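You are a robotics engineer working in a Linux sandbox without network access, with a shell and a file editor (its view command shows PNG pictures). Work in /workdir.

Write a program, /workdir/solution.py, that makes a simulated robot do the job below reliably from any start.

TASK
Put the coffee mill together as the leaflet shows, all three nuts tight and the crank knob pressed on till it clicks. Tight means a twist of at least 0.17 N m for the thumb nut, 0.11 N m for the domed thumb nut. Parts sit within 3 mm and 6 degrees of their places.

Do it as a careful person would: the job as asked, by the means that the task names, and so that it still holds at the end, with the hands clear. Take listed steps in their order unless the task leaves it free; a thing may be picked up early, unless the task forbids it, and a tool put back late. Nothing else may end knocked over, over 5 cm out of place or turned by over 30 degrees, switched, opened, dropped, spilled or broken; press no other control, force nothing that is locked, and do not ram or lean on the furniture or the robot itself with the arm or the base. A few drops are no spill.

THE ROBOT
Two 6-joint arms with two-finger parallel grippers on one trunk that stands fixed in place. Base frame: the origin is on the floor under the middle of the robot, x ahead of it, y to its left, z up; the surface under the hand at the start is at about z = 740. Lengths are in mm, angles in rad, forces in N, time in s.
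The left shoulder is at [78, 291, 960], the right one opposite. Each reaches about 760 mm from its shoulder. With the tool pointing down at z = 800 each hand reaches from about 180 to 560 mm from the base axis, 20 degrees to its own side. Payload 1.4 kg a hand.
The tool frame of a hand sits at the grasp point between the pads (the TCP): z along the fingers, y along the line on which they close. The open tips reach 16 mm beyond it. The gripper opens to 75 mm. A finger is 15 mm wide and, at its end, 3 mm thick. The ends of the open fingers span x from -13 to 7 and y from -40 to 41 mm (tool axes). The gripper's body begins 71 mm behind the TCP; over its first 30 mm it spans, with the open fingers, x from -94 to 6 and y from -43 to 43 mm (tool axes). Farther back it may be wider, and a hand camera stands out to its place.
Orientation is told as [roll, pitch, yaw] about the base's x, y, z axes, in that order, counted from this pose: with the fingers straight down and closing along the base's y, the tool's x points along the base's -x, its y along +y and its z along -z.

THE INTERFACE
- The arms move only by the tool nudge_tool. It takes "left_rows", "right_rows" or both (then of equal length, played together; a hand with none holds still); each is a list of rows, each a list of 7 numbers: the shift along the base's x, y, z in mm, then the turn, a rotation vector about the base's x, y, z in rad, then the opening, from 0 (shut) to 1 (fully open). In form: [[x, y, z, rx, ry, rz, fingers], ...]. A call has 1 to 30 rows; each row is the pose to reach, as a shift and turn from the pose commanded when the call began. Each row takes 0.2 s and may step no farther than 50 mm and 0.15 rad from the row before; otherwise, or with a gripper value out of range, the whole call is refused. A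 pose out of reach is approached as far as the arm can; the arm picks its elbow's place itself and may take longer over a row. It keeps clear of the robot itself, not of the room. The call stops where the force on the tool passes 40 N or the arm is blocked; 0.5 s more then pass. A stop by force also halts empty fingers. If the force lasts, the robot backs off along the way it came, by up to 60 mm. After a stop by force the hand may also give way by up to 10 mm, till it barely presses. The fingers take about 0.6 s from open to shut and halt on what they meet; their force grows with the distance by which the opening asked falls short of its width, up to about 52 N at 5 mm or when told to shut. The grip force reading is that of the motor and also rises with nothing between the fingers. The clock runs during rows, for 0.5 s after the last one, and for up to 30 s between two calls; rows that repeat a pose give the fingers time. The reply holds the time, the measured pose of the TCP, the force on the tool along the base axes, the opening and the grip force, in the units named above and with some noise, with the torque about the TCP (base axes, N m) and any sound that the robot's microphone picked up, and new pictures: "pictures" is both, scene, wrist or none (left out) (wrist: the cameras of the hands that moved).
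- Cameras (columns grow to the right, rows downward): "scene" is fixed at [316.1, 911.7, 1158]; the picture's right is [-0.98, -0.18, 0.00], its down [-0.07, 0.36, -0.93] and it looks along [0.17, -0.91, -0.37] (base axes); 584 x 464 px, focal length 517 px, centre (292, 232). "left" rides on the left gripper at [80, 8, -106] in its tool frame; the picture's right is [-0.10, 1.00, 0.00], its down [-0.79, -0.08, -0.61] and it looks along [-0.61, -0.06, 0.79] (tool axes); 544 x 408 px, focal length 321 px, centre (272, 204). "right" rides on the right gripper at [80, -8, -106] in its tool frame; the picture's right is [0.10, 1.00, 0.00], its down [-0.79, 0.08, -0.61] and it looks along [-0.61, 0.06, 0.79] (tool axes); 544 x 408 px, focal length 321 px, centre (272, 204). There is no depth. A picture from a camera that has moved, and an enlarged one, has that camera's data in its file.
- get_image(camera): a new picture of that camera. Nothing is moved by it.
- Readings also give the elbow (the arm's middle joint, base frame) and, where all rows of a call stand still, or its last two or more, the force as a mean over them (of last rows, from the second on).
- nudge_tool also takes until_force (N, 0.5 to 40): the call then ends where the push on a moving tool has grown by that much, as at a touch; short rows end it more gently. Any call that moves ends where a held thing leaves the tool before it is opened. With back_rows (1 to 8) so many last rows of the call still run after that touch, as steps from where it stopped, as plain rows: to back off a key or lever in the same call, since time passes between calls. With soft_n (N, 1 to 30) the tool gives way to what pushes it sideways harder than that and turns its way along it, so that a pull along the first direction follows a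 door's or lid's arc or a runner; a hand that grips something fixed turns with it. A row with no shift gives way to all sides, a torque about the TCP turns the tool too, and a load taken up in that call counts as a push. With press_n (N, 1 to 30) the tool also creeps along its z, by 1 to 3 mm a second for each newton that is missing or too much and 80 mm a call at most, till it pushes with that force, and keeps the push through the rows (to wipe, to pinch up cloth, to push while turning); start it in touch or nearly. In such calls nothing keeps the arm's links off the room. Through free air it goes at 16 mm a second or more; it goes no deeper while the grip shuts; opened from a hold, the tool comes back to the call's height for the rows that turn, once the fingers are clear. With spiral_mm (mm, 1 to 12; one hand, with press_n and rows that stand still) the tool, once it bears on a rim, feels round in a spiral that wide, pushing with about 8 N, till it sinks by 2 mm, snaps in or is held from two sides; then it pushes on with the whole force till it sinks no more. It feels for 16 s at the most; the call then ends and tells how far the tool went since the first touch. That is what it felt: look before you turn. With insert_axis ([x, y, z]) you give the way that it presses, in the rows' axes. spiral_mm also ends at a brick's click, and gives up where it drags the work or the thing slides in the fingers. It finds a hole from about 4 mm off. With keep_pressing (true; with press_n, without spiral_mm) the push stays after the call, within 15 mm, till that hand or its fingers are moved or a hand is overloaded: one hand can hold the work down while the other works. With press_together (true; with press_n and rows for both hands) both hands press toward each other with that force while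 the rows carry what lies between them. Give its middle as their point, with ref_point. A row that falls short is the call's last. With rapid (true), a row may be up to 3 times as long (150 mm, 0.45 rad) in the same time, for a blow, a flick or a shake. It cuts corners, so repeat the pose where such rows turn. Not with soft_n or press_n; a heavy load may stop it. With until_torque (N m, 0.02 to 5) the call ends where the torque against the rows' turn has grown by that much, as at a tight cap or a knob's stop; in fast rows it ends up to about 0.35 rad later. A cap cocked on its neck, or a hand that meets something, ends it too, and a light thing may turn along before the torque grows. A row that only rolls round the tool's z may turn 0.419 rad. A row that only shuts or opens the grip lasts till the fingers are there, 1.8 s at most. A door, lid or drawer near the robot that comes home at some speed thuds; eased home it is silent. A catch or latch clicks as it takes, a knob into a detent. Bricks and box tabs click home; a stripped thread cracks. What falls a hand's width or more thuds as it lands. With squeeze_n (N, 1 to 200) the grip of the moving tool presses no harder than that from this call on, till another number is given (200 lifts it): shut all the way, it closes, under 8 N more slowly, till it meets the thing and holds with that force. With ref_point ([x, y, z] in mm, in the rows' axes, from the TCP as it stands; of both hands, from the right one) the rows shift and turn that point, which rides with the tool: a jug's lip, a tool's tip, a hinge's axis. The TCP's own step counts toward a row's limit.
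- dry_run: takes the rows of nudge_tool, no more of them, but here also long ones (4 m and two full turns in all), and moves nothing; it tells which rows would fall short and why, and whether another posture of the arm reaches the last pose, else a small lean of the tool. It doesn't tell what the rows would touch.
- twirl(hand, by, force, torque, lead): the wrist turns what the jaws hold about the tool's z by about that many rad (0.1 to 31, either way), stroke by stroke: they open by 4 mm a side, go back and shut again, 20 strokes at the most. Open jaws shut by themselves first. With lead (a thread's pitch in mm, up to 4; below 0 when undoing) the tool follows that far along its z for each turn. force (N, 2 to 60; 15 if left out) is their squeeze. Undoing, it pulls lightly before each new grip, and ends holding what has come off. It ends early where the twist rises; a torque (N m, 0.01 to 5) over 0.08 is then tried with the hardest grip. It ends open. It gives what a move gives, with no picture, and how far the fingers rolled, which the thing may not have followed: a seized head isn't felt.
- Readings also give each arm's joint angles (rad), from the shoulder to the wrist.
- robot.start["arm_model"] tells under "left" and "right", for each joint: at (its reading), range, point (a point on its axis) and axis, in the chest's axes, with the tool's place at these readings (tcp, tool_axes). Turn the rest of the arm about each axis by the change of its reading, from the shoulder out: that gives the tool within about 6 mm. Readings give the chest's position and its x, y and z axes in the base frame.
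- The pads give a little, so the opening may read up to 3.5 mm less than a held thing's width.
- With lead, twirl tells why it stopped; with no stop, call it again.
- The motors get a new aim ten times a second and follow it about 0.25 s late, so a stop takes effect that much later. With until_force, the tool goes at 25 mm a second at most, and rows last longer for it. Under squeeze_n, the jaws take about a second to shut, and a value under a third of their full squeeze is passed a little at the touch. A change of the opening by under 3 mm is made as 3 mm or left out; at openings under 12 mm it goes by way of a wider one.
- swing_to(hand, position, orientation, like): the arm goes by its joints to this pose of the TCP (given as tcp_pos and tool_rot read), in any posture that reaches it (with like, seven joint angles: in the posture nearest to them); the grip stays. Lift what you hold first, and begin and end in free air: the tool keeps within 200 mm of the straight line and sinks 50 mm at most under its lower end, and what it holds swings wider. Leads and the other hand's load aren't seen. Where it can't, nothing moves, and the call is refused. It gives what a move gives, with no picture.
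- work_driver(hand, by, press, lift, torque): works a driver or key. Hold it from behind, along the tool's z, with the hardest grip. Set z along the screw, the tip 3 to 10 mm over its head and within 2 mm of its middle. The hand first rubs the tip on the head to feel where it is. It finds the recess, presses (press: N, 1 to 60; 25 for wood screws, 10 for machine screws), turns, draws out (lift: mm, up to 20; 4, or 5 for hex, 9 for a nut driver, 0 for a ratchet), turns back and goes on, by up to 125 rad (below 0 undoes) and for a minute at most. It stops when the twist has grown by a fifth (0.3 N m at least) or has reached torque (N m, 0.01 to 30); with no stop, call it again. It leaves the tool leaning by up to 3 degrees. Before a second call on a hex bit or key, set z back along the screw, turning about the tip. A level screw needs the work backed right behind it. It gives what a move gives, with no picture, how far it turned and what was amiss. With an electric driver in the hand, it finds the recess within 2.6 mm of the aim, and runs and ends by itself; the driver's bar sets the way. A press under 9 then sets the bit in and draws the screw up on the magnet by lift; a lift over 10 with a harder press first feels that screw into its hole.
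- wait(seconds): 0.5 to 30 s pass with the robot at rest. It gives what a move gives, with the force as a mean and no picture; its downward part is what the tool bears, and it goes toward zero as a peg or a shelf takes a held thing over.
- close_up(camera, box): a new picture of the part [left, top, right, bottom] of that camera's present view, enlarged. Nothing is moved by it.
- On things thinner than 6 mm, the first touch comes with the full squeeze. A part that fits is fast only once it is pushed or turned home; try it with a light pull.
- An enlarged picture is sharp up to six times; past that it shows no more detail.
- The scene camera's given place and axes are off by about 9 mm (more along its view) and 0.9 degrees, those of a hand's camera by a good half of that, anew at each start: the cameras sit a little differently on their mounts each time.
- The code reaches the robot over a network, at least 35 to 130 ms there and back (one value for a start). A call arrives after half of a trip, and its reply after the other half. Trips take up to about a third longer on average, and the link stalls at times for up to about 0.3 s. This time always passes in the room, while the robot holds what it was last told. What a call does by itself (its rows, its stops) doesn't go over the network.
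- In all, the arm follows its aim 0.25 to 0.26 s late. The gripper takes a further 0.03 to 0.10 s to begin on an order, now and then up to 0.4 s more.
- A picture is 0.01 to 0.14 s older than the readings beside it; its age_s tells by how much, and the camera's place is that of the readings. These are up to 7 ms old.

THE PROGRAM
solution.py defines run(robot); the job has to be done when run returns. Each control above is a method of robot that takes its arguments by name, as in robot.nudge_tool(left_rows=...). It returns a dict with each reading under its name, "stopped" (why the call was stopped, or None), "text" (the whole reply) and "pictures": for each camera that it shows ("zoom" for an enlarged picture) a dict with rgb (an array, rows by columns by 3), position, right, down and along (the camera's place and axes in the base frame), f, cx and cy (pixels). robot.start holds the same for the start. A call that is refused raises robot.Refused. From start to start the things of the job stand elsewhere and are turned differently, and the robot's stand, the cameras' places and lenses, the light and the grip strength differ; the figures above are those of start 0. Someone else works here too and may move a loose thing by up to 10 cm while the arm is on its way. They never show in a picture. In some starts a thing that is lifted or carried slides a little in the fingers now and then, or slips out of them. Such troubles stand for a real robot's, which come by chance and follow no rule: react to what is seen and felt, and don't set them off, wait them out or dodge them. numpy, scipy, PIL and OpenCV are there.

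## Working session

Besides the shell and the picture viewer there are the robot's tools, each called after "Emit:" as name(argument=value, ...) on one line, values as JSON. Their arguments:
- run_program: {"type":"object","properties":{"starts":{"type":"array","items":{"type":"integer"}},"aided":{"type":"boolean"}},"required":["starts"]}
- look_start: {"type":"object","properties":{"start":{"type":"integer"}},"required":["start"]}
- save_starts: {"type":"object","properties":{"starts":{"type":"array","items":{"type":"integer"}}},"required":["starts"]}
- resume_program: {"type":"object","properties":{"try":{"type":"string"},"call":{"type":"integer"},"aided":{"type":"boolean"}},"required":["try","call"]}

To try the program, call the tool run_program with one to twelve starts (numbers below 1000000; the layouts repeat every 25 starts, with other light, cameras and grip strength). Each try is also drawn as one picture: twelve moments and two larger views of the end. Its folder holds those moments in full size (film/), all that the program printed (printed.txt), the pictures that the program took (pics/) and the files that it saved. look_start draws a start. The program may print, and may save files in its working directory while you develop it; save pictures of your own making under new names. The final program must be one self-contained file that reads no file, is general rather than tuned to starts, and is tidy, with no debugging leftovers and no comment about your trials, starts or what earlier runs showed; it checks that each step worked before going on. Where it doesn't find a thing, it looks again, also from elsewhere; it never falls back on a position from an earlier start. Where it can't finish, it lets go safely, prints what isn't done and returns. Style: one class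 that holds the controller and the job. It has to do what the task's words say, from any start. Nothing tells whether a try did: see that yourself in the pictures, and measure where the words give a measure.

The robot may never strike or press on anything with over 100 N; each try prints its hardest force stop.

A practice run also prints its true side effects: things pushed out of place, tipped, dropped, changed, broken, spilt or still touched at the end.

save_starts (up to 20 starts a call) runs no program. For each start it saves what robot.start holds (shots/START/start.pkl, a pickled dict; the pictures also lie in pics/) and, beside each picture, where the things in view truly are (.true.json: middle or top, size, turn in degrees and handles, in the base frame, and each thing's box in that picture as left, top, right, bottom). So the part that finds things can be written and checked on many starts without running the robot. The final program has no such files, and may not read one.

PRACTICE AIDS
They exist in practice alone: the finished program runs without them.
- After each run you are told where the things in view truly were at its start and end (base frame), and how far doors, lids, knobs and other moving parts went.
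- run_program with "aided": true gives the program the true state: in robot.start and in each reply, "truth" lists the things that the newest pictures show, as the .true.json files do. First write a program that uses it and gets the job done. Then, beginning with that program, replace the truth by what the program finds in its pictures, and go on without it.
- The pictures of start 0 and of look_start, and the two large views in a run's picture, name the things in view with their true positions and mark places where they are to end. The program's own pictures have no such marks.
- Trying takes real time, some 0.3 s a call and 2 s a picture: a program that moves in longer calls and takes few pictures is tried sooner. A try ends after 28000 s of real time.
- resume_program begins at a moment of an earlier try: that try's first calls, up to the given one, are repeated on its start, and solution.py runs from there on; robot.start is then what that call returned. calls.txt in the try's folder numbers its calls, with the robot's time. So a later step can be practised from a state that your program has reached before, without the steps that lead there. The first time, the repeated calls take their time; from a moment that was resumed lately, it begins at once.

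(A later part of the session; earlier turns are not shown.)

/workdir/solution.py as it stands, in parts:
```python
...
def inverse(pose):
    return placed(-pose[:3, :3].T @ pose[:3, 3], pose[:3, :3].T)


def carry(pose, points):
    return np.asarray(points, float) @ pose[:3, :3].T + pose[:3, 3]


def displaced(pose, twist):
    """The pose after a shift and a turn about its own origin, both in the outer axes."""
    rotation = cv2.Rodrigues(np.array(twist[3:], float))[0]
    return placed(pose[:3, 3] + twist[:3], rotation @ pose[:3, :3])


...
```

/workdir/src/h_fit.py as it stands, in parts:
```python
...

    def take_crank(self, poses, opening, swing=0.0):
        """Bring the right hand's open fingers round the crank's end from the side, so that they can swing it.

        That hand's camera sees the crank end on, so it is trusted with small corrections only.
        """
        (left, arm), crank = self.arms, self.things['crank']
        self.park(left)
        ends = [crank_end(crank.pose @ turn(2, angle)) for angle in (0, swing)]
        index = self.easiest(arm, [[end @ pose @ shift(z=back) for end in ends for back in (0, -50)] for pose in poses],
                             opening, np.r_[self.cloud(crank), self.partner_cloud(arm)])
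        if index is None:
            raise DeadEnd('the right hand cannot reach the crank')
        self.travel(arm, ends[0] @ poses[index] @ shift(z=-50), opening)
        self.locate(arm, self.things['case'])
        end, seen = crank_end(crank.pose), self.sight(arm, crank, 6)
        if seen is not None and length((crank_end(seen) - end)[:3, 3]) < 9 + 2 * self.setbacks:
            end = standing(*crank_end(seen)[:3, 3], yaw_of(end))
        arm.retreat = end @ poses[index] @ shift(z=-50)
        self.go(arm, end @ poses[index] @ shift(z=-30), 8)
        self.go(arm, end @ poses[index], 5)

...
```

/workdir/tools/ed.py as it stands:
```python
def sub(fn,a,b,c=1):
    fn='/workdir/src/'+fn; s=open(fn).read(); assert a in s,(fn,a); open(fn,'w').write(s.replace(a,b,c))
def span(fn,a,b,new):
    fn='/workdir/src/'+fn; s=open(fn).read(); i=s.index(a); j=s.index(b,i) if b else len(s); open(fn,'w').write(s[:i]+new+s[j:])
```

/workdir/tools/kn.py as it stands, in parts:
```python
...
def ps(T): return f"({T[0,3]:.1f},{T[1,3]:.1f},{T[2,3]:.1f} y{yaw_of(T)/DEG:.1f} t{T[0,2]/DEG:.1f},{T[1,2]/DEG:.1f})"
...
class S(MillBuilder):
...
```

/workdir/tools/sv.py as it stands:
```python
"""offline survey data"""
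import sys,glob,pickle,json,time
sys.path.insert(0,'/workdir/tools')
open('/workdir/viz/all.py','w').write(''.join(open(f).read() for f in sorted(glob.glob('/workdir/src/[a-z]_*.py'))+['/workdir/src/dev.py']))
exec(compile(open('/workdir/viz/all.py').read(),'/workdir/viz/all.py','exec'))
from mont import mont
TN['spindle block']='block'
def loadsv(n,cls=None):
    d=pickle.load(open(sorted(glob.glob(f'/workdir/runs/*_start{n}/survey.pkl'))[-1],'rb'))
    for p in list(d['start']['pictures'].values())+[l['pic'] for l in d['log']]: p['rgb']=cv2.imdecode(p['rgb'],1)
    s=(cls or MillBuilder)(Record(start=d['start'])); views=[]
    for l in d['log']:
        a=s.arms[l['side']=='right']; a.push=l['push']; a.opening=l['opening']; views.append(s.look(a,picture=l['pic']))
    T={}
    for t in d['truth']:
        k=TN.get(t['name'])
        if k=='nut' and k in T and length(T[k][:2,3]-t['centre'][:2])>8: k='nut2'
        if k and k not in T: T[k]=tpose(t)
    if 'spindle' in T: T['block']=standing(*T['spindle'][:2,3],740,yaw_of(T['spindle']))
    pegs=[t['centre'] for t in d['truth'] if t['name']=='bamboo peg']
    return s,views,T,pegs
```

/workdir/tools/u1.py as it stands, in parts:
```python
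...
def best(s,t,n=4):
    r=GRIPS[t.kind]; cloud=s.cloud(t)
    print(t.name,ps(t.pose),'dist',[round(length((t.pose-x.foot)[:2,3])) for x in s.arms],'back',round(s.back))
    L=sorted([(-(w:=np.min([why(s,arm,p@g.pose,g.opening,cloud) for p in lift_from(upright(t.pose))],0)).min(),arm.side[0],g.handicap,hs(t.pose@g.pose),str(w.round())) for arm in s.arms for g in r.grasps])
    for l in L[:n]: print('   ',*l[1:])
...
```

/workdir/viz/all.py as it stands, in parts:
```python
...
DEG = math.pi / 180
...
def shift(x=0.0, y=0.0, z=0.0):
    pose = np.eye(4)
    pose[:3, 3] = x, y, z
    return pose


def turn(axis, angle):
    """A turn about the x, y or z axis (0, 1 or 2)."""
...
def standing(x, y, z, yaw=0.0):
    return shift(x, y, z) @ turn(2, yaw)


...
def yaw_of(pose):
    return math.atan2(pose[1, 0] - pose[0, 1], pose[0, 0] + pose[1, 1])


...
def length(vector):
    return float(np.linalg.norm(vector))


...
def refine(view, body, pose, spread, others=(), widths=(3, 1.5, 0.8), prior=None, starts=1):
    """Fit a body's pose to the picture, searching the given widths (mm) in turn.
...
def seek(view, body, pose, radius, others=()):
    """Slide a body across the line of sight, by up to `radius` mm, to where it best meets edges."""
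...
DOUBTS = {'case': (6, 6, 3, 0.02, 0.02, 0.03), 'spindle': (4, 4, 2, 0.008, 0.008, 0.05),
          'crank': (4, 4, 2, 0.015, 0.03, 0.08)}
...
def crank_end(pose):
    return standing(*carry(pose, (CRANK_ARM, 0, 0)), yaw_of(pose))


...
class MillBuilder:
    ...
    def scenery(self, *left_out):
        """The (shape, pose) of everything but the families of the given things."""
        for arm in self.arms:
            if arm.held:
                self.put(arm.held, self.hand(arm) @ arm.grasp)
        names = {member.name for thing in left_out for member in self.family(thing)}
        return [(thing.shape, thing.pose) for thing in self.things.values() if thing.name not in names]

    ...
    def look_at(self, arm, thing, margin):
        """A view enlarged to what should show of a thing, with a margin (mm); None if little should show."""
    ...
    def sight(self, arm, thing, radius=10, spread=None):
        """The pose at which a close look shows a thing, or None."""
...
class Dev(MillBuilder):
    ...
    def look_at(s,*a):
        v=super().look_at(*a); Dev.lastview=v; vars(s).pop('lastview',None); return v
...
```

```bash
cd /workdir; sed -n 1,360p src/h_fit.py
```

```text
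    # ------------------------------------------------------------ the drawer

    def put_drawer_in(self):
        """Rest a corner on the sill, lead it in and against the jamb, straighten the drawer, and push it on loosely."""
        case, drawer, seat = self.things['case'], self.things['drawer'], FITTINGS['drawer'].seat
        self.dock_case()
        arm, _ = self.fetch(drawer)

        def at(depth, aside=0.0, yaw=0.0, height=-1.5):
            return self.holding(arm, case.pose @ seat @ drawer_at(depth, aside, yaw, height))

        self.travel(arm, at(0, height=45))
        for side in (1, -1, 1):
            self.sight_held(arm)
            self.locate(arm, case)
            arm.retreat = at(-4, height=8)
            self.go(arm, at(7.5, -3 * side, 7 * side, 9), 6)
            for depth, aside, yaw, height in ((7.5, -3, 7, -1.5), (14.5, -3, 7, -1.5), (14.5, 3, 7, -1.5),
                                              (15.5, 2.5, 0, -1.5), (42, 0, 0, 0)):
                self.go(arm, at(depth, aside * side, yaw * side, height), 2, touching=True)
            self.locate(arm, case, 30)
            arm.retreat = at(-4, height=8)
            depth = self.offset(arm, case.pose @ seat @ DRAWER_START)[1]
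            if depth > 27:
                self.bear(arm, 0.0)
                self.go(arm, at(depth, height=-4), 4, opening=arm.grip.width + 8, touching=True, rest=3)
                self.go(arm, at(depth + 25, height=1), 3, touching=True)
                self.go(arm, at((DRAWER_END - DRAWER_START)[1, 3] + 8, height=2), 3, touching=True)
                self.go(arm, at((DRAWER_END - DRAWER_START)[1, 3], height=2), 3, touching=True)
                self.let_go(arm, case.pose @ seat @ DRAWER_END, case)
                self.sight_drawer(arm)
                return
            self.withdraw(arm)
        self.lose(case)
        raise Setback('the drawer does not go into the case')

    def sight_drawer(self, arm):
        """See where the case is, and how far the drawer stands out of it."""
        case, drawer, seat = self.things['case'], self.things['drawer'], FITTINGS['drawer'].seat
        pose = self.sight(arm, case, 30)
        if pose is not None:
            self.put(case, pose)
        pose = self.sight_among(arm, drawer, [case.pose @ seat @ drawn_out(gap) for gap in range(0, 81, 4)],
                                (1, 3, 1, 0.02, 0.005, 0.015))
        if pose is not None:
            self.put(drawer, case.pose @ seat @ drawn_out(max(0.0, -(inverse(case.pose @ seat) @ pose)[1, 3])), case)
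        self.locate(arm, case, 30)
        return self.drawer_gap()

    def drawer_gap(self):
        drawer = self.things['drawer']
        return (FITTINGS['drawer'].seat - drawer.seat)[1, 3] if drawer.host else 0.0

    def push_for(self, home, start, cloud):
        """The arm and the pose of its fingers that best push the drawer from `start` to its home, or None."""
        ways = [[place @ shift(*DRAWER_KNOB) @ pose for place in (raised(home @ start @ shift(y=-12), 45),
                                                                  home @ start @ shift(y=-12), home)]
                for pose in DRAWER_PUSHES]
        for arm in self.arms:
            index = self.easiest(arm, ways, 0, cloud)
            if index is not None:
                return arm, DRAWER_PUSHES[index]

    def shut_drawer(self):
        """Push the drawer home by its knob, unless it shows shut."""
        case, drawer, seat = self.things['case'], self.things['drawer'], FITTINGS['drawer'].seat
        gap = self.drawer_gap()
        push = self.push_for(upright(case.pose) @ seat, shift(y=-gap), self.cloud(drawer))
        if push is None:
            self.look_down(case, DRAWER_VIEWS)
            if self.sight_drawer(self.arms[0]) < DRAWER_SHUT:
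                return
            raise DeadEnd('neither hand can push the drawer')
        arm, pose = push

        def at(gap):
            knob = carry(case.pose @ seat, carry(drawn_out(gap), DRAWER_KNOB))
            return standing(*knob, yaw_of(case.pose)) @ pose

        self.park(self.other(arm))
        self.travel(arm, raised(at(gap + 12), 45), 0)
        for pushes in range(3):
            gap = self.sight_drawer(arm)
            if gap < (DRAWER_SHUT if pushes else DRAWER_SHUT / 2):
                return
            self.travel(arm, raised(at(gap + 12), 40))
            arm.retreat = raised(at(gap + 12), 45)
            self.go(arm, at(gap + 12), 6)
            self.follow(arm, [raised(at(out), 1) for out in np.arange(gap + 10, -8, -2.5)], touching=True, rest=2)
            self.put(drawer, case.pose @ seat, case)
            self.go(arm, at(12), 4)
            arm.retreat = raised(at(12), 45)
            self.withdraw(arm)
        raise Setback('the drawer does not shut')

    # ------------------------------------------------------------ setting a part on its seat

    def sight_mill(self, arm, thing):
        """The pose of the case or of a fitted part, as close looks from the case upward show it."""
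        if thing.host is None:
            self.locate(arm, thing)
            return thing.pose
        base = self.sight_mill(arm, thing.host)
        if thing.kind == 'crank':
            pose = self.sight_crank(arm, base)
            if pose is None:
                raise Setback('the crank does not show')
            return pose
        pose = self.sight(arm, thing, 5)
        if pose is None:
            return thing.pose
        if not self.things['crank'].host:
            host = thing.host
            self.put(thing, host.pose @ standing(*thing.seat[:3, 3], yaw_of(inverse(host.pose) @ pose)), host)
        return pose

    def sight_crank(self, arm, spindle):
        """The crank's pose, or None: see how it has swung, with the spindle, and how it droops."""
        crank = self.things['crank']
        hub, droop = spindle @ shift(*crank.seat[:3, 3]), turn(1, (4.5 if self.things['dome'].done else 9) * DEG)
        for sweep in (np.arange(-18, 19, 3), np.arange(21, 340, 3)):
            poses = [hub @ turn(2, yaw_of(crank.seat) + angle * DEG) @ droop for angle in sweep]
            pose = self.sight_among(arm, crank, poses, (1.5, 1.5, 1.5, 0.03, 0.02, 0.04))
            if pose is not None:
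                self.put(crank.host, crank.host.pose @ turn(2, yaw_of(pose) - yaw_of(crank.pose)), crank.host.host)
                self.put(crank, crank.host.pose @ standing(*crank.seat[:3, 3], yaw_of(crank.seat))
                         @ turn(1, np.clip(-pose[2, 0], 0, 0.18)), crank.host)
                return pose

    def look_down(self, thing, views):
        """Bring the empty left hand over the mill, to the best of the poses in the thing's frame."""
        left, right = self.arms
        index = self.easiest(left, [[upright(thing.pose) @ view] for view in views], 70, self.cloud())
        self.park(right)
        self.travel(left, upright(thing.pose) @ views[index or 0], 70)

    def offset(self, arm, pose):
        """Where the held thing is, in the frame of a pose."""
        return (inverse(pose) @ self.hand(arm) @ arm.grasp)[:3, 3]

    def slide_on(self, arm, mouth, way, tilt):
        """Set the held part tilted on its peg, slide it till the hole catches, and stand it up; tells if it sank."""
        def at(height, along, share=1.0):
            lean = Rotation.from_rotvec(np.cross(way, (0, 0, tilt * share))).as_matrix()
            return self.holding(arm, mouth @ placed(way * along + (0, 0, height), lean))

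        self.go(arm, at(10, -5), 6)
        self.go(arm, at(3, -3), 3)
        for above, height in ((3, -2), (-2, -4), (-4, -6)):
            self.follow(arm, [at((above + height) / 2, -3), at(height, -3)], touching=True)
            top = self.offset(arm, mouth)[2]
            if top > height + 1.2:
                break
        for near, far in ((-3, 5), (5, 10), (10, 15)):
            self.follow(arm, [at(height, along) for along in np.linspace(near, far, 6)[1:]], touching=True)
            place = self.offset(arm, mouth)
            if place @ way > 0.5 or place[2] < top - 1.5:
                break
        caught = place @ way + 3
        self.follow(arm, [at(height - 2 * share, far + (caught - far) * share, 1 - share)
                          for share in np.linspace(0, 1, 8)[1:]], touching=True)
        self.follow(arm, [at(height - 2 - 2 * share, caught - 4 * share, 0) for share in (1 / 3, 2 / 3, 1)],
                    touching=True)
        return self.offset(arm, mouth)[2] < np.clip(top, -1.5, 1) - 2.5

    def enter(self, arm, mouth, trial):
        """Start the held part on its host, if need be by sliding it on; tells whether that may have worked."""
        tilt = FITTINGS[arm.held.name].tilt or (10 * DEG if trial and arm.held.kind != 'spindle' else 0)
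        way = np.cross((*STUDS[0], 0), (0, 0, 1)) if arm.held.kind == 'hopper' else arm.grasp[1, :3] * (1, 1, 0)
        mouth = mouth @ shift(*np.cross(way, (0, 0, SIDESTEPS[trial])) / length(way))
        cloud = self.cloud(arm.held)
        for sign in ((1, -1), (-1, 1))[trial % 2] if tilt else ():
            way = sign * way / length(way)
            leaning = mouth @ placed((0, 0, 0), Rotation.from_rotvec(np.cross(way, (0, 0, tilt))).as_matrix())
            if all(self.clearance(arm, self.holding(arm, raised(leaning, height)), arm.opening, cloud) > 2
                   for height in (0, 10)):
                return self.slide_on(arm, mouth, way, tilt)
            way = sign * way
        self.go(arm, self.holding(arm, mouth @ shift(z=4)), 4)
        return True

    def lower(self, arm, goal, twist):
        """Lower the held part to the goal, circling and twisting it where it sticks; tells if it got there."""
        def height():
            return self.offset(arm, goal)[2]

        before = math.inf
        while 2 < height() < before - 2:
            before = height()
            aim = max(-2, before - 9)
            self.go(arm, self.holding(arm, goal @ shift(z=aim)), 3, touching=True)
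            for radius in (2, 3.5):
                if height() > max(aim + 3.5, 2):
                    press = min(aim + 3, height() - 4)
                    self.follow(arm, [self.holding(arm, goal @ standing(
                        radius * math.cos(angle), radius * math.sin(angle), press, twist * math.sin(0.62 * angle)))
                        for angle in np.arange(12) * 1.12] + [self.holding(arm, goal @ shift(z=press))], touching=True)
        place = self.offset(arm, goal)
        return place[2] < (9 if arm.held.kind == 'spindle' else 3.5) and length(place[:2]) < 4.5

    def threaded(self, arm, trial):
        """Whether the lowered part shows round its peg, and has not gone beside it or up between the fingers."""
        thing = arm.held
        if thing.kind == 'knob':
            crank = self.sight_crank(arm, self.things['spindle'].pose)
            if crank is not None and length((crank_end(crank) - thing.pose)[:2, 3]) > 8 + self.setbacks:
                return False
        if thing.kind in ('ring', 'spindle', 'hopper') or trial == 0 and thing.kind != 'washer':
            return True
        view = self.look_at(arm, thing, 6)
        fit = view and self.match(view, thing, 4, (2, 2, 2, 0.04, 0.04, 0.04))
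        return (fit and fit.support > 0.45 and length((fit.pose - thing.pose)[:3, 3]) < 5
                and (thing.kind != 'washer' or peg_seen(view, fit.pose) > 0.8 ** self.setbacks))

    def caught(self, arm):
        """Whether the held nut has started on its thread: then it does not follow a light pull."""
        start = self.hand(arm)
        self.go(arm, raised(start, 9), 3, touching=True, rest=2)
        if self.hand(arm)[2, 3] > start[2, 3] + 3.5:
            return False
        self.go(arm, start, 3, touching=True)
        return True

    def fit(self, thing):
        """Fetch a part, set it on its seat, and see that it is there."""
        rule = FITTINGS[thing.name]
        host = self.things[rule.host]
        seat = inverse(FITTINGS[rule.host].seat) @ rule.seat
        if thing.kind == 'hopper':
            self.look_down(host, CASE_VIEWS)
            self.locate(self.arms[0], host)
        arm, spin = self.fetch(thing)
        self.travel(arm, self.holding(arm, host.pose @ seat @ standing(0, 0, rule.over + HOVER, spin)))
        way_out = self.hand(arm)
        if rule.over > rule.mouth:
            self.go(arm, raised(way_out, rule.mouth - rule.over), 10)
        for trial in range(len(SIDESTEPS) if thing.name in ON_THE_BLOCK else 6):
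            arm.retreat = way_out
            self.sight_held(arm)
            goal = self.aimed(arm, self.sight_mill(arm, host) @ seat @ turn(2, spin))
            arm.retreat = self.holding(arm, goal @ shift(z=rule.mouth + HOVER))
            twist = {'crank': 0.1 + 0.1 * trial, 'hopper': 0.015}.get(thing.kind, 0.0)
            if (self.enter(arm, goal @ shift(z=rule.mouth), trial) and self.lower(arm, goal @ shift(z=rule.rest), twist)
                    and self.threaded(arm, trial) or rule.torque and self.caught(arm)):
                break
            self.withdraw(arm)
        else:
            arm.retreat = way_out
            raise Setback(f'the {thing.name} does not go on')
        thing.turned, thing.fitted = 0.0, True
        settled = shift(z=rule.rest) if rule.torque else turn(1, 8 * DEG) if thing.kind == 'crank' else np.eye(4)
        self.let_go(arm, host.pose @ seat @ settled, host, max(45, rule.over + HOVER - rule.rest))
        self.confirm(arm, thing)

    def rise(self, arm, thing):
        """How far above its supposed place a part shows on the mill; None if it does not show."""
        base = self.sight_mill(arm, thing.host)
        place = base @ thing.seat
        pose = self.sight(arm, thing, 4)
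        if pose is None or length((pose - place)[:3, 3]) > 4.5:
            poses = [raised(place, z) for z in np.arange(-6, FITTINGS[thing.name].mouth + 4, 3)]
            pose = self.sight_among(arm, thing, poses, (1.5, 1.5, 2, 0.05, 0.05, 0.05))
        if pose is None and thing.kind == 'crank':
            pose = self.sight_crank(arm, base)
        return None if pose is None else (pose - place)[2, 3]

    def confirm(self, arm, thing):
        """See that a part sits on the mill; one that has stuck on the way down will be fitted anew."""
        rise = self.rise(arm, thing)
        if rise is None or rise > 4.5:
            self.look_down(thing, PART_VIEWS)
            rise = self.rise(self.arms[0], thing)
        if rise is None:
            self.lose(thing)
            raise Setback(f'the {thing.name} does not show on the mill')
        if rise > 4.5:
            thing.done, thing.fitted = False, thing.turned > 0
            self.put(thing, raised(thing.pose, 0 if thing.fitted else rise), thing.host)
            raise Setback(f'the {thing.name} sits too high')

    # ------------------------------------------------------------ the nuts

    def free_arc(self, arm, pose, opening, cloud):
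        """The widest range of yaws through which the open fingers can turn at a pose, to leave it upward at its end."""
        def free(yaw, height):
            hand = pose @ pinch(0, height, yaw)
            return (self.solve(arm, hand)[1] > 0.04 + 0.06 * self.caution
                    and self.clearance(arm, hand, opening, cloud) > 1 + 2 * self.caution)

        yaws = math.atan2(*(pose - arm.foot)[1::-1, 3]) + np.arange(-2.2, 2.2, 0.05)
        runs = [list(run) for good, run in itertools.groupby(yaws, lambda yaw: free(yaw, 3) and free(yaw, 12)) if good]
        low, high = max([(run[0], yaw) for run in runs for yaw in run if free(yaw, 35)], key=np.ptp, default=(0, 0))
        if high - low < 0.3 + 0.25 * self.caution:
            raise DeadEnd('the hand has no room to turn')
        return low, high

    def tighten(self, thing):
        """Screw a nut tight with the left hand; for the domed one, the right hand keeps the crank from turning."""
        (left, right), rule, grip = self.arms, FITTINGS[thing.name], GRIPS[thing.kind]
        opening, seat = grip.width + 12, inverse(FITTINGS[rule.host].seat) @ rule.seat
        if thing.kind == 'dome':
            self.view_crank()
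            self.take_crank(CRANK_CAGES, 50)
            self.grip(right, 31)
        else:
            self.park(right)
        axis = thing.host.pose @ seat
        low, high = self.free_arc(left, standing(*carry(axis, (0, 0, grip.tip))), opening,
                                  np.r_[self.cloud(thing), self.partner_cloud(left)])
        self.travel(left, raised(self.on_nut(thing, axis, high), 28), opening)
        axis = self.sight_mill(left, thing.host) @ seat
        try:
            self.arrive(left, self.on_nut(thing, axis, high))
            self.run_down(left, thing, axis, low, high)
        finally:
            left.retreat = raised(self.hand(left), 28)
        self.put(thing, thing.host.pose @ seat, thing.host)
        self.withdraw(left)
        if thing.kind == 'dome':
            self.grip(right, 50)
            self.withdraw(right)
        self.confirm(left, thing)

    def on_nut(self, thing, axis, yaw):
        """The hand's pose on a nut, which sinks as it is turned."""
        height = GRIPS[thing.kind].tip + FITTINGS[thing.name].rest * max(0, 1 - thing.turned / THREAD_TURNS)
        return standing(*carry(axis, (0, 0, height))) @ pinch(0, 0, yaw)

    def run_down(self, arm, thing, axis, low, high):
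        """Run a nut down its thread by strokes between two yaws, and draw it tight with the hardest grip."""
        def arc(start, end, press=0.0):
            return [raised(self.on_nut(thing, axis, yaw), -press)
                    for yaw in np.linspace(start, end, 2 + int(abs(end - start) / 0.25))[1:]]

        width, opening, torque = GRIPS[thing.kind].width, arm.asked, FITTINGS[thing.name].torque
        seated, limit = False, max(thing.turned + 2, THREAD_TURNS + 1.5)
        while not thing.done:
            hard = seated or thing.turned > limit
            self.grip(arm, 0, squeeze_n=200 if hard else 30)
            if not self.grips(arm, width):
                raise Setback(f'the {thing.name} is not between the fingers')
            yaw, end, enough = high, max(low, high - 0.7) if hard else low, torque if hard else 0.18
            while yaw > end and (yaw == high or arm.twist < enough):
                step = min(yaw - end, 0.04 if hard else max(0.6, (THREAD_TURNS - 0.8 - thing.turned) * 2 * math.pi))
                self.follow(arm, arc(yaw, yaw - step, 1.2), touching=True, rest=3 if hard else 2, rapid=True)
                yaw, thing.turned = yaw - step - 1e-9, thing.turned + step / (2 * math.pi)
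            seated, thing.done = arm.twist > 0.18, hard and arm.twist >= enough
            self.grip(arm, opening)
            if hard and not seated and thing.turned > limit:
                raise Setback(f'the {thing.name} does not draw tight')
            self.follow(arm, arc(yaw, high), rapid=True)

    # ------------------------------------------------------------ the crank and its knob

    def view_crank(self):
        """See from above how the crank points."""
        self.look_down(self.things['crank'], CRANK_VIEWS)
        self.sight_mill(self.arms[0], self.things['crank'])
```

```bash
cd /workdir; cat src/f_find.py; cat tools/kn.py; grep -n "KNOB_PINCHES\|CRANK_CAGES\|CRANK_VIEWS\|def crank_end" -A3 src/c_xgrip.py src/a_geom.py
```

```text
    # ------------------------------------------------------------ looking

    def look(self, arm, picture=None):
        """A view from the hand's camera: of the given picture, or of a new one."""
        picture = picture or self.call('get_image', camera=arm.side)['pictures'][arm.side]
        arm.readings = joint_angles(arm.foot, camera_pose(picture) @ inverse(arm.mount))[0]
        view = make_view(picture, self.hand(arm) @ camera_mount(arm), self.hand(arm), arm.opening)
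        view.arm, view.readings, view.push, view.slop = arm, arm.readings.copy(), arm.push.copy(), np.zeros(6)
        return view

    def showing(self, arm, thing, hand, opening):
        """The camera's view, and the edge points of a thing that it would show, with the hand at a pose."""
        lens = make_view(self.robot.start['pictures'][arm.side], hand @ camera_mount(arm), hand, opening)
        others = self.scenery(thing)
        return lens, outline(lens, self.body(thing), thing.pose, others, spacing=2)

    def look_at(self, arm, thing, margin):
        """A view enlarged to what should show of a thing, with a margin (mm); None if little should show."""
        lens, edge = self.showing(arm, thing, self.hand(arm), arm.opening)
        if len(edge.pixels) < 10:
            return None
        low, high = edge.pixels.min(0) - margin * edge.scale, edge.pixels.max(0) + margin * edge.scale
        half = lens.size / 2 * np.clip(((high - low) / lens.size).max(), 0.2, 1)
        middle = np.clip((low + high) / 2, half, lens.size - half)
        window = [int(v) for v in (*(middle - half), *(middle + half))]
        return self.look(arm, self.call('close_up', camera=arm.side, box=window)['pictures']['zoom'])

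    def match(self, view, thing, radius, spread, widths=(4, 3, 2, 0.8), starts=24):
        """Fit a thing with its riders to the view, within `radius` mm of where it is thought to be."""
        others, body = self.scenery(thing), self.body(thing)
        rough = seek(view, body, thing.pose, radius, others)
        return refine(view, body, rough, spread, others, widths, thing.pose, starts)

    def sight(self, arm, thing, radius=10, spread=None):
        """The pose at which a close look shows a thing, or None."""
        view = self.look_at(arm, thing, radius + 2)
        if view is None:
            return None
        if arm.held and arm.held.kind == 'hopper':
            spread = HIDDEN_CASE
        fit = self.match(view, thing, radius, spread or DOUBTS.get(thing.kind, STANDING))
        return fit.pose if fit.support > 0.45 else None

    def sight_among(self, arm, thing, poses, spread):
        """The pose at which a look shows a part that can slide or swing through the given poses, or None."""
        middle = carry(thing.pose, thing.shape.middle)
        view = self.look_at(arm, thing, max(length(carry(pose, thing.shape.middle) - middle) for pose in poses) + 10)
        if view is None:
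            return None
        others, body = self.scenery(thing), self.body(thing)
        fits = [refine(view, body, pose, spread, others, (3,)) for pose in poses]
        fits.sort(key=lambda fit: -(fit.support - 0.3) * math.sqrt(fit.count))
        fits = [refine(view, body, fit.pose, spread, others, (3, 2, 0.8), starts=24) for fit in fits[:3]]
        fit = max(fits, key=lambda fit: (fit.support - 0.3) * math.sqrt(fit.count))
        return fit.pose if fit.support > 0.5 else None

    def sight_stance(self, arm, thing, radius):
        """The pose at which a close look shows a round part, standing or fallen over, or None."""
        view, body, others = self.look_at(arm, thing, radius + 10), self.body(thing), self.scenery(thing)
        if view is None:
            return None
        fit = self.match(view, thing, radius, LYING if fallen(thing.pose) else STANDING)
        if fit.support < 0.8:
            waist, tilts = STANCES[thing.kind]
            place = standing(*carry(thing.pose, (0, 0, waist)), heading_of(thing.pose))
            poses = [tipped(thing.kind, place @ turn(2, heading * DEG), tilt)
                     for tilt in tilts for heading in range(0, 360, 15 if tilt % 180 else 360)]
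            rough = [refine(view, body, seek(view, body, pose, radius + 8, others), LYING, others, (3,))
                     for pose in poses]
            fits = [refine(view, body, rival.pose, LYING, others, (3, 2, 0.8), starts=24)
                    for rival in sorted(rough, key=lambda rival: -rival.support)[:6]]
            best = max(fits, key=lambda rival: rival.support - 0.08 * fallen(rival.pose))
            if best.support > max(0.7, fit.support + 0.08):
                fit = best
        return fit.pose if fit.support > 0.5 else None

    def locate(self, arm, thing, radius=10):
        """Correct a thing's place by a close look; it is lost if it is not there."""
        radius += min(8 * self.doubts(thing, thing.pose), 24)
        pose = (self.sight_stance if thing.kind in STANCES and not thing.host else self.sight)(arm, thing, radius)
        if pose is None:
            self.lose(thing)
            raise Setback(f'the {thing.name} is not where it was')
        thing.lost, before = False, thing.pose
        self.put(thing, pose, thing.host)
        if length((pose - before)[:3, 2]) > 0.4:
            raise Setback(f'the {thing.name} has tipped')

    def check_turn(self, arm, thing):
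        """See that the hopper's holes, or the crank's ends, lie as they are thought to."""
        view, others = self.look_at(arm, thing, 5), self.scenery(thing)
        poses = look_alikes(thing.kind, thing.pose)[:2]
        marks = [holes_seen([view], pose, others) / 4 if thing.kind == 'hopper'
                 else refine(view, self.body(thing), pose, DOUBTS['crank'], others).support for pose in poses]
        if marks[1] > marks[0] + 0.05:
            self.put(thing, poses[1])
            raise Setback(f'the {thing.name} lies the other way round')

    def sight_held(self, arm):
        """See how the thing lies between the fingers, in which it may have slid or tipped."""
        thing = arm.held
        body, others = self.body(thing), self.scenery(thing)
        tip = 0.015 if thing.kind == 'spindle' else 0.07
        spread = 4, 4, 2.5, tip, tip, 0.06 if thing.kind in ('case', 'drawer', 'spindle', 'hopper', 'crank') else 1e-3
        view = self.look_at(arm, thing, 9)
        fits = [(self.match(view, thing, 6, spread), 0.0)] if view else []
        if view and fits[0][0].support < 0.8:
            fits += [(refine(view, body, view.tool @ turn(axis, angle) @ arm.grasp, spread, others, (4, 2, 0.8),
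                             thing.pose, 24), 0.015) for axis in (0, 1) for angle in (-tip, tip)]
        if all(fit.support < 0.55 for fit, _ in fits):
            view = self.look_at(arm, thing, 35)
            fits += [(refine(view, body, raised(view.tool @ turn(1, angle) @ arm.grasp, -drop), spread, others,
                             (4, 2, 0.8), starts=24), 0.1)
                     for drop in range(0, 37, 4) for angle in (-0.15, 0, 0.15) if view]
        fits = [(fit.support - handicap, fit.pose) for fit, handicap in fits if fit.support - handicap > 0.45]
        if not fits:
            raise Setback(f'the {thing.name} does not show in the hand as it should')
        arm.grasp = inverse(self.hand(arm)) @ max(fits, key=lambda fit: fit[0])[1]

    def review(self, arm):
        """Check that the things in the hand camera's view are still where they were."""
        view = self.look(arm)
        for thing in self.loose():
            if not thing.lost and not self.doubts(thing, thing.pose):
                fit = self.match(view, thing, 6, (5, 5, 3, 0.02, 0.02, 0.05), (3, 2), 1)
                if fit.count >= 25 and fit.support < 0.35:
                    self.lose(thing)
        if self.disturbed:
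            raise Setback('something has been moved')

    # ------------------------------------------------------------ taking stock

    def tour(self, arm, offset=0.0):
        """Views of the table from a round of places."""
        with contextlib.suppress(Setback):
            self.park(self.other(arm))
        views = []
        for bearing, radius, yaw, pitch, opening in VIEWPOINTS[arm.side]:
            place = standing(*arm.foot[:2, 3], 990, (bearing + offset) * DEG) @ shift(radius)
            try:
                self.travel(arm, place @ pointing(yaw * DEG, pitch * DEG), opening, rest=2)
            except Setback:
                continue
            views.append(self.look(arm))
        return views

    def survey(self):
        """Calibrate the arms and find all things."""
        views = [self.look(arm, self.robot.start['pictures'][arm.side]) for arm in self.arms]
        for arm in self.arms:
            views += self.tour(arm)
        self.take_stock(views)
        self.widen_bench()
        self.disturbed = any(thing.lost for thing in self.loose())

    def widen_bench(self):
        """Note the stretch of table that things have been found on, and how far back it goes."""
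        self.seen += [carry(thing.pose, thing.shape.outline)[:, :2] for thing in self.loose()
                      if not thing.lost and not thing.handled]
        hull = ConvexHull(np.concatenate(self.seen))
        self.bench, self.back = hull.equations, hull.max_bound[0] + 10

    def search(self):
        """Look over the table, from other places each time, for the lost things; else they may be on their block."""
        views, offset = [], self.dice.uniform(-15, 15)
        lost = [thing for thing in self.loose() if thing.lost and thing.kind in LOOKS]
        for arm in sorted(self.arms, key=lambda arm: -arm.sign * sum(thing.pose[1, 3] for thing in lost)):
            if any(thing.lost for thing in lost):
                views += self.tour(arm, offset)
                for thing in lost:
                    if thing.lost:
                        self.find(thing, views)
        for name, seat in ON_THE_BLOCK.items():
            if self.things[name].lost:
                self.put(self.things[name], self.things['block'].pose @ seat, self.things['block'])
        self.widen_bench()
        self.disturbed = False

    def take_stock(self, views):
        for arm in self.arms:
            arm.fingers = fit_mount([view for view in views if view.arm is arm and view.opening > 15], arm.mount)
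            arm.calibration[11:] = arm.fingers.twist
        self.calibrate(views, [])
        self.calibrate(views, [sighting for kind in ('lid', 'hopper', 'ring', 'wheel', 'drawer')
                               for sighting in self.landmark(kind, views)])
        self.enlist(views, ('lid', 'hopper', 'case', 'drawer', 'ring', 'wheel'), 15)
        self.enlist(views, ('rack', 'block', 'knob', 'first nut', 'second nut', 'bush', 'crank', 'dome'), 5)
        self.enlist(views, [thing.name for thing in self.loose() if thing.lost or LOOKS[thing.kind][1]], 5)

    def enlist(self, views, names, radius):
        """Find the named things afresh, and calibrate by all that shows within `radius` mm of its place."""
        for name in names:
            thing = self.add(name, shift(z=-1e3))
            if name == 'block':
                for rider, seat in ON_THE_BLOCK.items():
                    self.put(self.add(rider, thing.pose), thing.pose @ seat, thing)
            self.find(thing, views)
        fits = [(view, thing, self.match(view, thing, radius, (8, 8, 4, 0.02, 0.02, 0.05), (4, 2.5, 1.5), 1))
                for view in views for thing in self.loose() if not thing.lost and thing.kind != 'rack']
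        self.calibrate(views, [found for found in fits if found[2].support > 0.7 and found[2].count > 20])
        for thing in self.loose():
            self.put(thing, thing.pose)

    def landmark(self, kind, views):
        """Sightings of one thing in single views, which need no calibration."""
        fits = []
        for view in views:
            score, pose = vote([view], kind, count=1)[0]
            fit = refine(view, alone(SHAPES[kind]), pose, (15, 15, 15, 0.05, 0.05, 0.08), widths=(5, 3, 2))
            if score > 0.45 and fit.support > 0.72:
                fits.append((view, fit))
        groups = [[(view, fit) for view, fit in fits if length((fit.pose - centre.pose)[:2, 3]) < 75]
                  for _, centre in fits]
        group = max(groups, key=lambda group: sum(fit.support for _, fit in group), default=[])
        mark = Record(kind='lid' if kind == 'hopper' else kind)
        for _, fit in group:
            mark.pose = standing(*fit.pose[:2, 3], TABLE, yaw_of(fit.pose))
        return [(view, mark, fit) for view, fit in group]

    def stray(self, thing, pose):
        """By how much a place lies too far from the other parts to be likely for this one."""
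        if self.seen:
            return -self.on_bench(pose[:3, 3]) - 60
        company = [length((pose - other.pose)[:2, 3]) for other in self.loose()
                   if other is not thing and other.kind in GRIPS and not other.lost]
        return min(company) - 140 if len(company) > 4 else 0

    def find(self, thing, views):
        """Put a thing where the views show it best; it counts as lost while that is in doubt."""
        others = self.scenery(thing, *[other for other in self.things.values() if other.lost])
        body, hopper = self.body(thing), self.things.get('hopper')
        top = hopper if hopper and hopper.host is thing else thing
        height = (top.pose - thing.pose)[2, 3]
        places = [(score - 0.1 * self.doubts(thing, pose) - np.clip(self.stray(thing, pose), 0, 150) / 500,
                   raised(pose, -height)) for score, pose in vote(views, top.kind, others, z=TABLE + height)]
        rated = []
        for score, pose in places:
            for option in look_alikes(thing.kind, pose) if score > max(rival for rival, _ in places) - 0.15 else ():
                fits = [refine(view, body, option, (3, 3, 1.5, 0.01, 0.01, 0.04), others, (4,)) for view in views]
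                support = sum(fit.support * fit.count for fit in fits) / (10 + sum(fit.count for fit in fits))
                if thing.kind == 'case':
                    support += 0.6 * opening_seen(views, option, others) if len(body) == 1 else 0
                    support += 0.15 * math.cos(yaw_of(option) - yaw_of(thing.pose)) if self.seen else 0
                if thing.kind == 'hopper':
                    support += 0.1 * holes_seen(views, option, others)
                rated.append((score + support, option))
        score, pose = max(rated, key=lambda option: option[0])
        rivals = [rival for rival, option in rated if thing.kind == 'case' and option is not pose
                  or length(carry(option, thing.shape.middle) - carry(pose, thing.shape.middle)) > 30]
        self.put(thing, pose)
        thing.lost = score < LOOKS[thing.kind][2] or thing.kind in GRIPS and thing.kind != 'nut' and max(
            rivals, default=0) > score - 0.08

    def calibrate(self, views, sightings):
        """Adjust the arms' calibrations and the things' places until the (view, thing, fit) sightings agree."""
        things = list(dict.fromkeys(thing for _, thing, _ in sightings))
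        columns, size = {}, 0
        for group, count in ((self.arms, 17), (things, 3), (views, 6)):
            for item in group:
                columns[item], size = np.arange(size, size + count), size + count
        measured = []
        for view, thing, fit in sightings:
            axes = both_axes(view.camera[:3, :3])
            measured.append((view, thing, inverse(view.camera) @ fit.pose,
                             loosened(axes.T @ fit.information @ axes, (0.25, 0.25, 0.8, 0.003, 0.003, 0.002))))

        def frames_of(view):
            return joint_frames(true_foot(view.arm), link_angles(view.arm, view.readings, view.push) + view.slop)

        def hold(index, stiffness, miss):
            normal[np.ix_(index, index)] += stiffness
            pull[index] -= stiffness @ miss

        for tolerance in (1e5, 3000, 300, 30, 12, 12):
            normal, pull = np.eye(size) * 1e-6, np.zeros(size)
            for arm in self.arms:
                hold(columns[arm], np.diag(CALIBRATION_SPREAD ** -2), arm.calibration - CALIBRATION_MEAN)
                hold(columns[arm][11:], arm.fingers.information, arm.calibration[11:] - arm.fingers.twist)
            for view in views:
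                hold(columns[view], np.eye(6) / 0.0017 ** 2, view.slop)
            for view, thing, relative, information in measured:
                frames = frames_of(view)
                camera = frames[-1] @ camera_mount(view.arm)
                seen, axes = camera @ relative, both_axes(camera[:3, :3])
                is_round = not LOOKS[thing.kind][1]
                miss = twist_between(standing(*thing.pose[:3, 3], yaw_of(seen)) if is_round else thing.pose, seen)
                joints = joint_effects(frames, seen[:3, 3])
                effects = np.c_[rigid_effects(frames[0][:3, 3], np.eye(3), seen[:3, 3])[:, :5], joints,
                                rigid_effects(camera[:3, 3], frames[-1][:3, :3], seen[:3, 3]),
                                -np.eye(6)[:, [0, 1, 5]] * (1, 1, not is_round), joints]
                weight = axes @ information @ axes.T
                weight /= 1 + miss @ weight @ miss / tolerance
                index = np.r_[columns[view.arm], columns[thing], columns[view]]
                normal[np.ix_(index, index)] += effects.T @ weight @ effects
                pull[index] -= effects.T @ weight @ miss
            step = np.linalg.solve(normal, pull)
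            for arm in self.arms:
                arm.calibration = arm.calibration + step[columns[arm]]
            for view in views:
                view.slop = view.slop + step[columns[view]]
            for thing in things:
                x, y, yaw = step[columns[thing]]
                thing.pose = displaced(thing.pose, np.array([x, y, 0, 0, 0, yaw]))
        for view in views:
            view.tool = frames_of(view)[-1]
            view.camera = view.tool @ camera_mount(view.arm)
import json,sys
exec(open('/workdir/solution.py').read())
np.set_printoptions(precision=1,suppress=True,linewidth=190)
def ps(T): return f"({T[0,3]:.1f},{T[1,3]:.1f},{T[2,3]:.1f} y{yaw_of(T)/DEG:.1f} t{T[0,2]/DEG:.1f},{T[1,2]/DEG:.1f})"
D='/workdir/runs/054_start203/pics/'
def pic(n):
    p=json.load(open(D+n+'.json')); p['rgb']=cv2.imread(D+n+'.png')[...,::-1].copy(); return p
M=np.eye(4); M[:3,:3]=np.array([[0.1,1,0],[-.79,.08,-.61],[-.61,.06,.79]]).T; M[:3,3]=80,-8,-106
def view(n):
    p=pic(n); c=camera_pose(p); return make_view(p,c,c@inverse(M),70)
def drawn(view,items,others=()):
    im=view.rgb[...,::-1].copy()
    for p in outline(view,items,np.eye(4),others,7).pixels: cv2.circle(im,(int(p[0]*16-8),int(p[1]*16-8)),12,(0,255,0),-1,cv2.LINE_AA,4)
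    return im
class S(MillBuilder):
    def __init__(s,case,yaw):
        s.things={}; s.arms=[Record(held=None)]; s.setbacks=0; s.views=[view(f'{n}_zoom') for n in (948,949,950,950)]; s.im=[]
        c=s.add('case',case)
        for n,r in list(FITTINGS.items())[1:]:
            t=s.add(n,case); t.done=True; h=s.things[r.host]
            seat=inverse(FITTINGS[r.host].seat)@r.seat
            s.put(t,h.pose@seat@(turn(2,yaw) if n=='spindle' else turn(1,5*DEG) if n=='crank' else np.eye(4)),h)
    def look_at(s,arm,thing,m): s.v=s.views.pop(0); return s.v
    def match(s,view,thing,*a):
        f=super().match(view,thing,*a); print('  ',thing.name,f'{f.support:.2f}/{f.count}',ps(f.pose)); s.im.append(drawn(view,[(sh,f.pose@p) for sh,p in s.body(thing)],s.scenery(thing))); return f
if __name__=='__main__':
    s=S(standing(336.3,131,740,-126*DEG),-3*DEG); v=s.views[0]; c=s.things['case']
    f=s.match(v,c,30,(15,15,15,.05,.05,.05)); case=f.pose; I=[s.im[0]]
    rng=np.random.default_rng(0)
    for yaw in (-3,3,-9,8,-14):
        s=S(case@standing(*rng.normal(size=3)*2,0),yaw*DEG)
        try: p=s.sight_mill(s.arms[0],s.things['crank'])
        except Setback as e: print(e); continue
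        print(yaw,ps(p),'end in tool',carry(inverse(s.v.tool),crank_end(p)[:3,3])); I.append(drawn(s.v,[(sh,p@q) for sh,q in s.body(s.things['crank'])],s.scenery(s.things['crank'])))
    cv2.imwrite('/tmp/m.png',cv2.resize(np.vstack([np.hstack(I[:3]),np.hstack((I+I)[3:6])]),None,fx=.8,fy=.8))
src/c_xgrip.py:100:CRANK_CAGES = [standing(0, 0, 6, math.pi + side * DEG) @ pointing(0, pitch * DEG) @ shift(-1, 0, -3)
src/c_xgrip.py-101-               for pitch in (84, 76, 68) for side in (0, -15, 15, -30, 30)]
src/c_xgrip.py:102:KNOB_PINCHES = [standing(1, 0, 20, math.pi + side * DEG) @ pointing(0, 84 * DEG) @ turn(2, roll) @ shift(-1, 0, -12)
src/c_xgrip.py-103-                for side in (0, -15, 15, -30, 30, -45, 45, -60, 60) for roll in (-math.pi / 2, math.pi / 2)]
src/c_xgrip.py-104-# Poses, in their frames, from which a hand looks over the case, at a fitted part and along the crank.
src/c_xgrip.py-105-PART_VIEWS = [standing(0, 0, height, yaw * DEG) @ shift(-25) @ pointing(0, 13 * DEG)
--
src/c_xgrip.py:110:CRANK_VIEWS = [shift(25, 0, 85) @ pointing(yaw * DEG, pitch * DEG)
src/c_xgrip.py-111-               for yaw in (0, 20, 40, 60, 80, 100) for pitch in (10, 25)]
src/c_xgrip.py-112-# What has to be free round the case while the drawer goes in, and while the mill is built.
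src/c_xgrip.py-113-DOCK_ZONE = [box(-91, 91, -91, 91, -1e3, 1e3), box(-48, 48, -215, 0, -1e3, 1e3)]
--
src/c_xgrip.py:153:def crank_end(pose):
src/c_xgrip.py-154-    return standing(*carry(pose, (CRANK_ARM, 0, 0)), yaw_of(pose))
```

```bash
cd /workdir; cat > /tmp/e1.py <<'E'
from ed import *
span('h_fit.py', "        end, seen = crank_end(crank.pose), self.sight(arm, crank, 6)", "        arm.retreat = end @ poses[index] @ shift(z=-50)",
"""        end = self.sight_crank_end(arm)
""")
sub('h_fit.py', "    def take_crank(self, poses, opening, swing=0.0):\n        \"\"\"Bring the right hand's open fingers round the crank's end from the side, so that they can swing it.\n\n        That hand's camera sees the crank end on, so it is trusted with small corrections only.\n        \"\"\"\n",
'''    def sight_crank_end(self, arm):
        """Where the crank's end is; a camera that sees it end on is trusted with small corrections only."""
        crank = self.things['crank']
        view, end = self.look_at(arm, crank, 16), crank_end(crank.pose)
        others, body = self.scenery(crank), self.body(crank)
        fits = [refine(view, body, seek(view, body, crank.pose @ turn(2, angle * DEG), 5, others), DOUBTS['crank'],
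                       others, (4, 3, 2, 0.8), starts=24) for angle in (0, -4, 4, -8, 8) if view]
        sightings = [(fit.support - length((crank_end(fit.pose) - end)[:3, 3]) / (70 + 20 * self.setbacks), fit.pose)
                     for fit in fits]
        score, pose = max([(0.42, crank.pose)] + sightings, key=lambda sighting: sighting[0])
        return standing(*crank_end(pose)[:3, 3], yaw_of(end))

    def take_crank(self, poses, opening, swing=0.0):
        """Bring the right hand's open fingers round the crank's end from the side, so that they can swing it."""
''')
E
cat tools/ed.py; grep -n "^DOUBTS" -A4 src/*.py
```

```text
def sub(fn,a,b,c=1):
    fn='/workdir/src/'+fn; s=open(fn).read(); assert a in s,(fn,a); open(fn,'w').write(s.replace(a,b,c))
def span(fn,a,b,new):
    fn='/workdir/src/'+fn; s=open(fn).read(); i=s.index(a); j=s.index(b,i) if b else len(s); open(fn,'w').write(s[:i]+new+s[j:])
src/c_wfind.py:22:DOUBTS = {'case': (6, 6, 3, 0.02, 0.02, 0.03), 'spindle': (4, 4, 2, 0.008, 0.008, 0.05),
src/c_wfind.py-23-          'crank': (4, 4, 2, 0.015, 0.03, 0.08)}
src/c_wfind.py-24-STANDING, LYING = (6, 6, 1.5, 0.01, 0.01, 0.05), (3, 3, 3, 0.12, 0.06, 0.001)
src/c_wfind.py-25-HIDDEN_CASE = 4, 4, 1.5, 0.002, 0.002, 0.0005
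src/c_wfind.py-26-ON_THE_BLOCK = {'spindle': shift(z=8), 'washer': shift(0, -52, 33)}
```

```bash
cd /workdir; PYTHONPATH=/workdir/tools python /tmp/e1.py && cat src/[a-z]_*.py > solution.py && cd tools && cat > kn3.py <<'E'
from kn import *
rng=np.random.default_rng(0); best=None
s=S(standing(336.3,131,740,-126*DEG),0); v=s.views[0]; c=s.things['case']
for k in range(14):
    p=displaced(c.pose,np.r_[rng.normal(size=3)*(12,12,6),rng.normal(size=3)*.02]); b=s.body(c)
    f=refine(v,b,seek(v,b,p,25),(15,15,15,.05,.05,.05),(),(6,4,3,2,.8),starts=24)
    if best is None or f.support>best.support: best=f
print(best.support,ps(best.pose))
import time
for yaw in (0,-3,3,-5,5,1,8,-8,10,-10):
    s=S(best.pose@standing(*rng.normal(size=3)*2,0),yaw*DEG); s.views=s.views[1:]; cr=s.things['crank']
    t=time.time(); p=s.sight_crank_end(s.arms[0]); back=inverse(s.v.tool)
    print(yaw,'prior',carry(back,crank_end(cr.pose)[:3,3]),'seen',carry(back,p[:3,3]),round(time.time()-t,2))
E
python kn3.py
```

```text
0.6792668957617412 (319.8,168.9,752.2 y-124.1 t2.9,-6.3)
0 prior [ 2.5 15.9 81.6] seen [ 0.4 17.7 70.4] 1.39
-3 prior [-0.7 14.4 73.2] seen [ 0.4 17.7 70.4] 1.37
3 prior [ 8.7 17.8 83.7] seen [ 0.4 17.7 70.3] 1.53
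-5 prior [-3.8 15.4 76.4] seen [ 0.4 17.7 70.5] 1.22
5 prior [ 7.9 19.7 82.5] seen [ 0.4 17.7 70.4] 1.6
1 prior [ 3.3 15.  82.4] seen [ 0.4 17.7 70.5] 1.46
8 prior [10.2 15.  85. ] seen [ 0.4 17.7 70.4] 1.81
-8 prior [-10.   16.4  74.3] seen [ 0.4 17.7 70.5] 1.16
10 prior [12.4 17.3 92.3] seen [11.  22.1 91.6] 1.9
-10 prior [-10.1  17.5  71.5] seen [ 0.4 17.7 70.5] 1.31
```

```bash
cd /workdir/tools; grep -n "def " dry.py rdry.py | head -40; (timeout 200 python rdry.py 3 > /tmp/d3.txt 2>&1 &); timeout 200 python rdry.py 12 2>&1 | tail -8; sleep 5; tail -8 /tmp/d3.txt
```

```text
dry.py:7:    def log(s,*a):
dry.py:10:    def call(s,control,**a):
dry.py:20:    def drive(s,arm,path,opening=None,touching=False,rest=1,**o):
dry.py:25:    def grip(s,arm,opening,**o):
dry.py:27:    def shows(s,arm,thing):
dry.py:30:    def sight(s,arm,thing,radius=10,spread=None):
dry.py:34:    def sight_among(s,arm,thing,poses,spread):
dry.py:36:    def sight_stance(s,arm,thing,radius): return s.sight(arm,thing)
dry.py:37:    def threaded(s,arm,trial): return True
dry.py:38:    def sight_held(s,arm):
dry.py:41:    def check_turn(s,arm,thing): pass
dry.py:42:    def review(s,arm): s.t+=.2
dry.py:43:    def travel(s,arm,goal,opening=None,**o):
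dry.py:57:    def search(s):
dry.py:60:    def survey(s): s.t=60
dry.py:61:    def pick(s,arm,t,g): s.cur=t; s.w=g.width; s.log('pick',arm.side,t.name,hs(t.pose@g.pose)); super().pick(arm,t,g)
dry.py:62:    def attempt(s,thing,step):
dry.py:64:        def logged(t):
dry.py:68:def tr(name,show=None,result=None):
dry.py:69:    def wrapper(s,*a,**k):
dry.py:79:def setup(n,cls=Dry):
rdry.py:4:    def pick(s,arm,t,g):
rdry.py:12:    def set_down(s,arm,pose,host=None):
rdry.py:15:    def attempt(s,thing,step):
rdry.py:17:        def logged(t):
rdry.py:22:def rsetup(seed):
12 112 1080s cpu81 rel 2 mv 1 set 0 poor 0 crash 1 Not done: dome, knob.
```

```bash
cd /workdir/tools; sed -n 7,42p dry.py; sed -i 's/^    def threaded(s,arm,trial): return True/    def threaded(s,arm,trial): return True\n    def sight_crank_end(s,arm): s.sight(arm,s.things["crank"]); return crank_end(s.things["crank"].pose)/' dry.py; (timeout 200 python rdry.py 3 > /tmp/d3.txt 2>&1 &); timeout 200 python rdry.py 12 2>&1 | tail -8; sleep 5; tail -8 /tmp/d3.txt
```

```text
    def log(s,*a):
        s.lines.append(f'[{s.t:.0f}s c{time.process_time()-s.c0:.0f}]'+' '*s.depth+' '.join(map(str,a)))
        if V: print(s.lines[-1],file=sys.stderr)
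    def call(s,control,**a):
        s.t+=.15
        if control!='nudge_tool': return {}
        arm=s.arms['right_rows' in a]; rows=a[arm.side+'_rows']; s.t+=.5+.2*len(rows); op=rows[-1][6]*75; r={'stopped':None,'text':''}
        if abs(op-arm.asked)>1:
            s.t+=.6; arm.opening=op
            if op==0 and a.get('squeeze_n'):
                s.t+=.5; arm.opening=s.w-1 if arm.side=='left' or s.cur.kind!='knob' or s.cur.host is None else 40
                r['heard']='snap'
        return r
    def drive(s,arm,path,opening=None,touching=False,rest=1,**o):
        r=super().drive(arm,path,opening,True,rest,**o); arm.push=np.zeros(6); arm.readings=path[-1]-arm.calibration[5:11]; arm.aim=arm.readings.copy()
        if o.get('rapid') and touching:
            arm.twist=.05+max(0,s.cur.turned-6.2)*8 ; arm.twist=min(arm.twist,.25 if not s.hard else .4)
        return r
    def grip(s,arm,opening,**o):
        s.hard=o.get('squeeze_n')==200; return super().grip(arm,opening,**o)
    def shows(s,arm,thing):
        lens=make_view(s.robot.start['pictures'][arm.side],s.hand(arm)@camera_mount(arm),s.hand(arm),arm.opening); o=s.scenery(thing)
        return len(outline(lens,s.body(thing),thing.pose,o,spacing=2).pixels)
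    def sight(s,arm,thing,radius=10,spread=None):
        n=s.shows(arm,thing); s.t+=.2
        if n<40: s.log('POORVIEW',thing.name,n,arm.side,hs(s.hand(arm)))
        return thing.pose if n>=10 else None
    def sight_among(s,arm,thing,poses,spread):
        return s.sight(arm,thing)
    def sight_stance(s,arm,thing,radius): return s.sight(arm,thing)
    def threaded(s,arm,trial): return True
    def sight_held(s,arm):
        n=s.shows(arm,arm.held); s.t+=.2
        if n<25: s.log('POORVIEW held',arm.held.name,n)
    def check_turn(s,arm,thing): pass
    def review(s,arm): s.t+=.2
12 112 1355s cpu90 rel 2 mv 1 set 0 poor 0 crash 0 OK
3 103 1092s cpu112 rel 3 mv 2 set 0 poor 0 crash 1 Not done: dome, knob.
```

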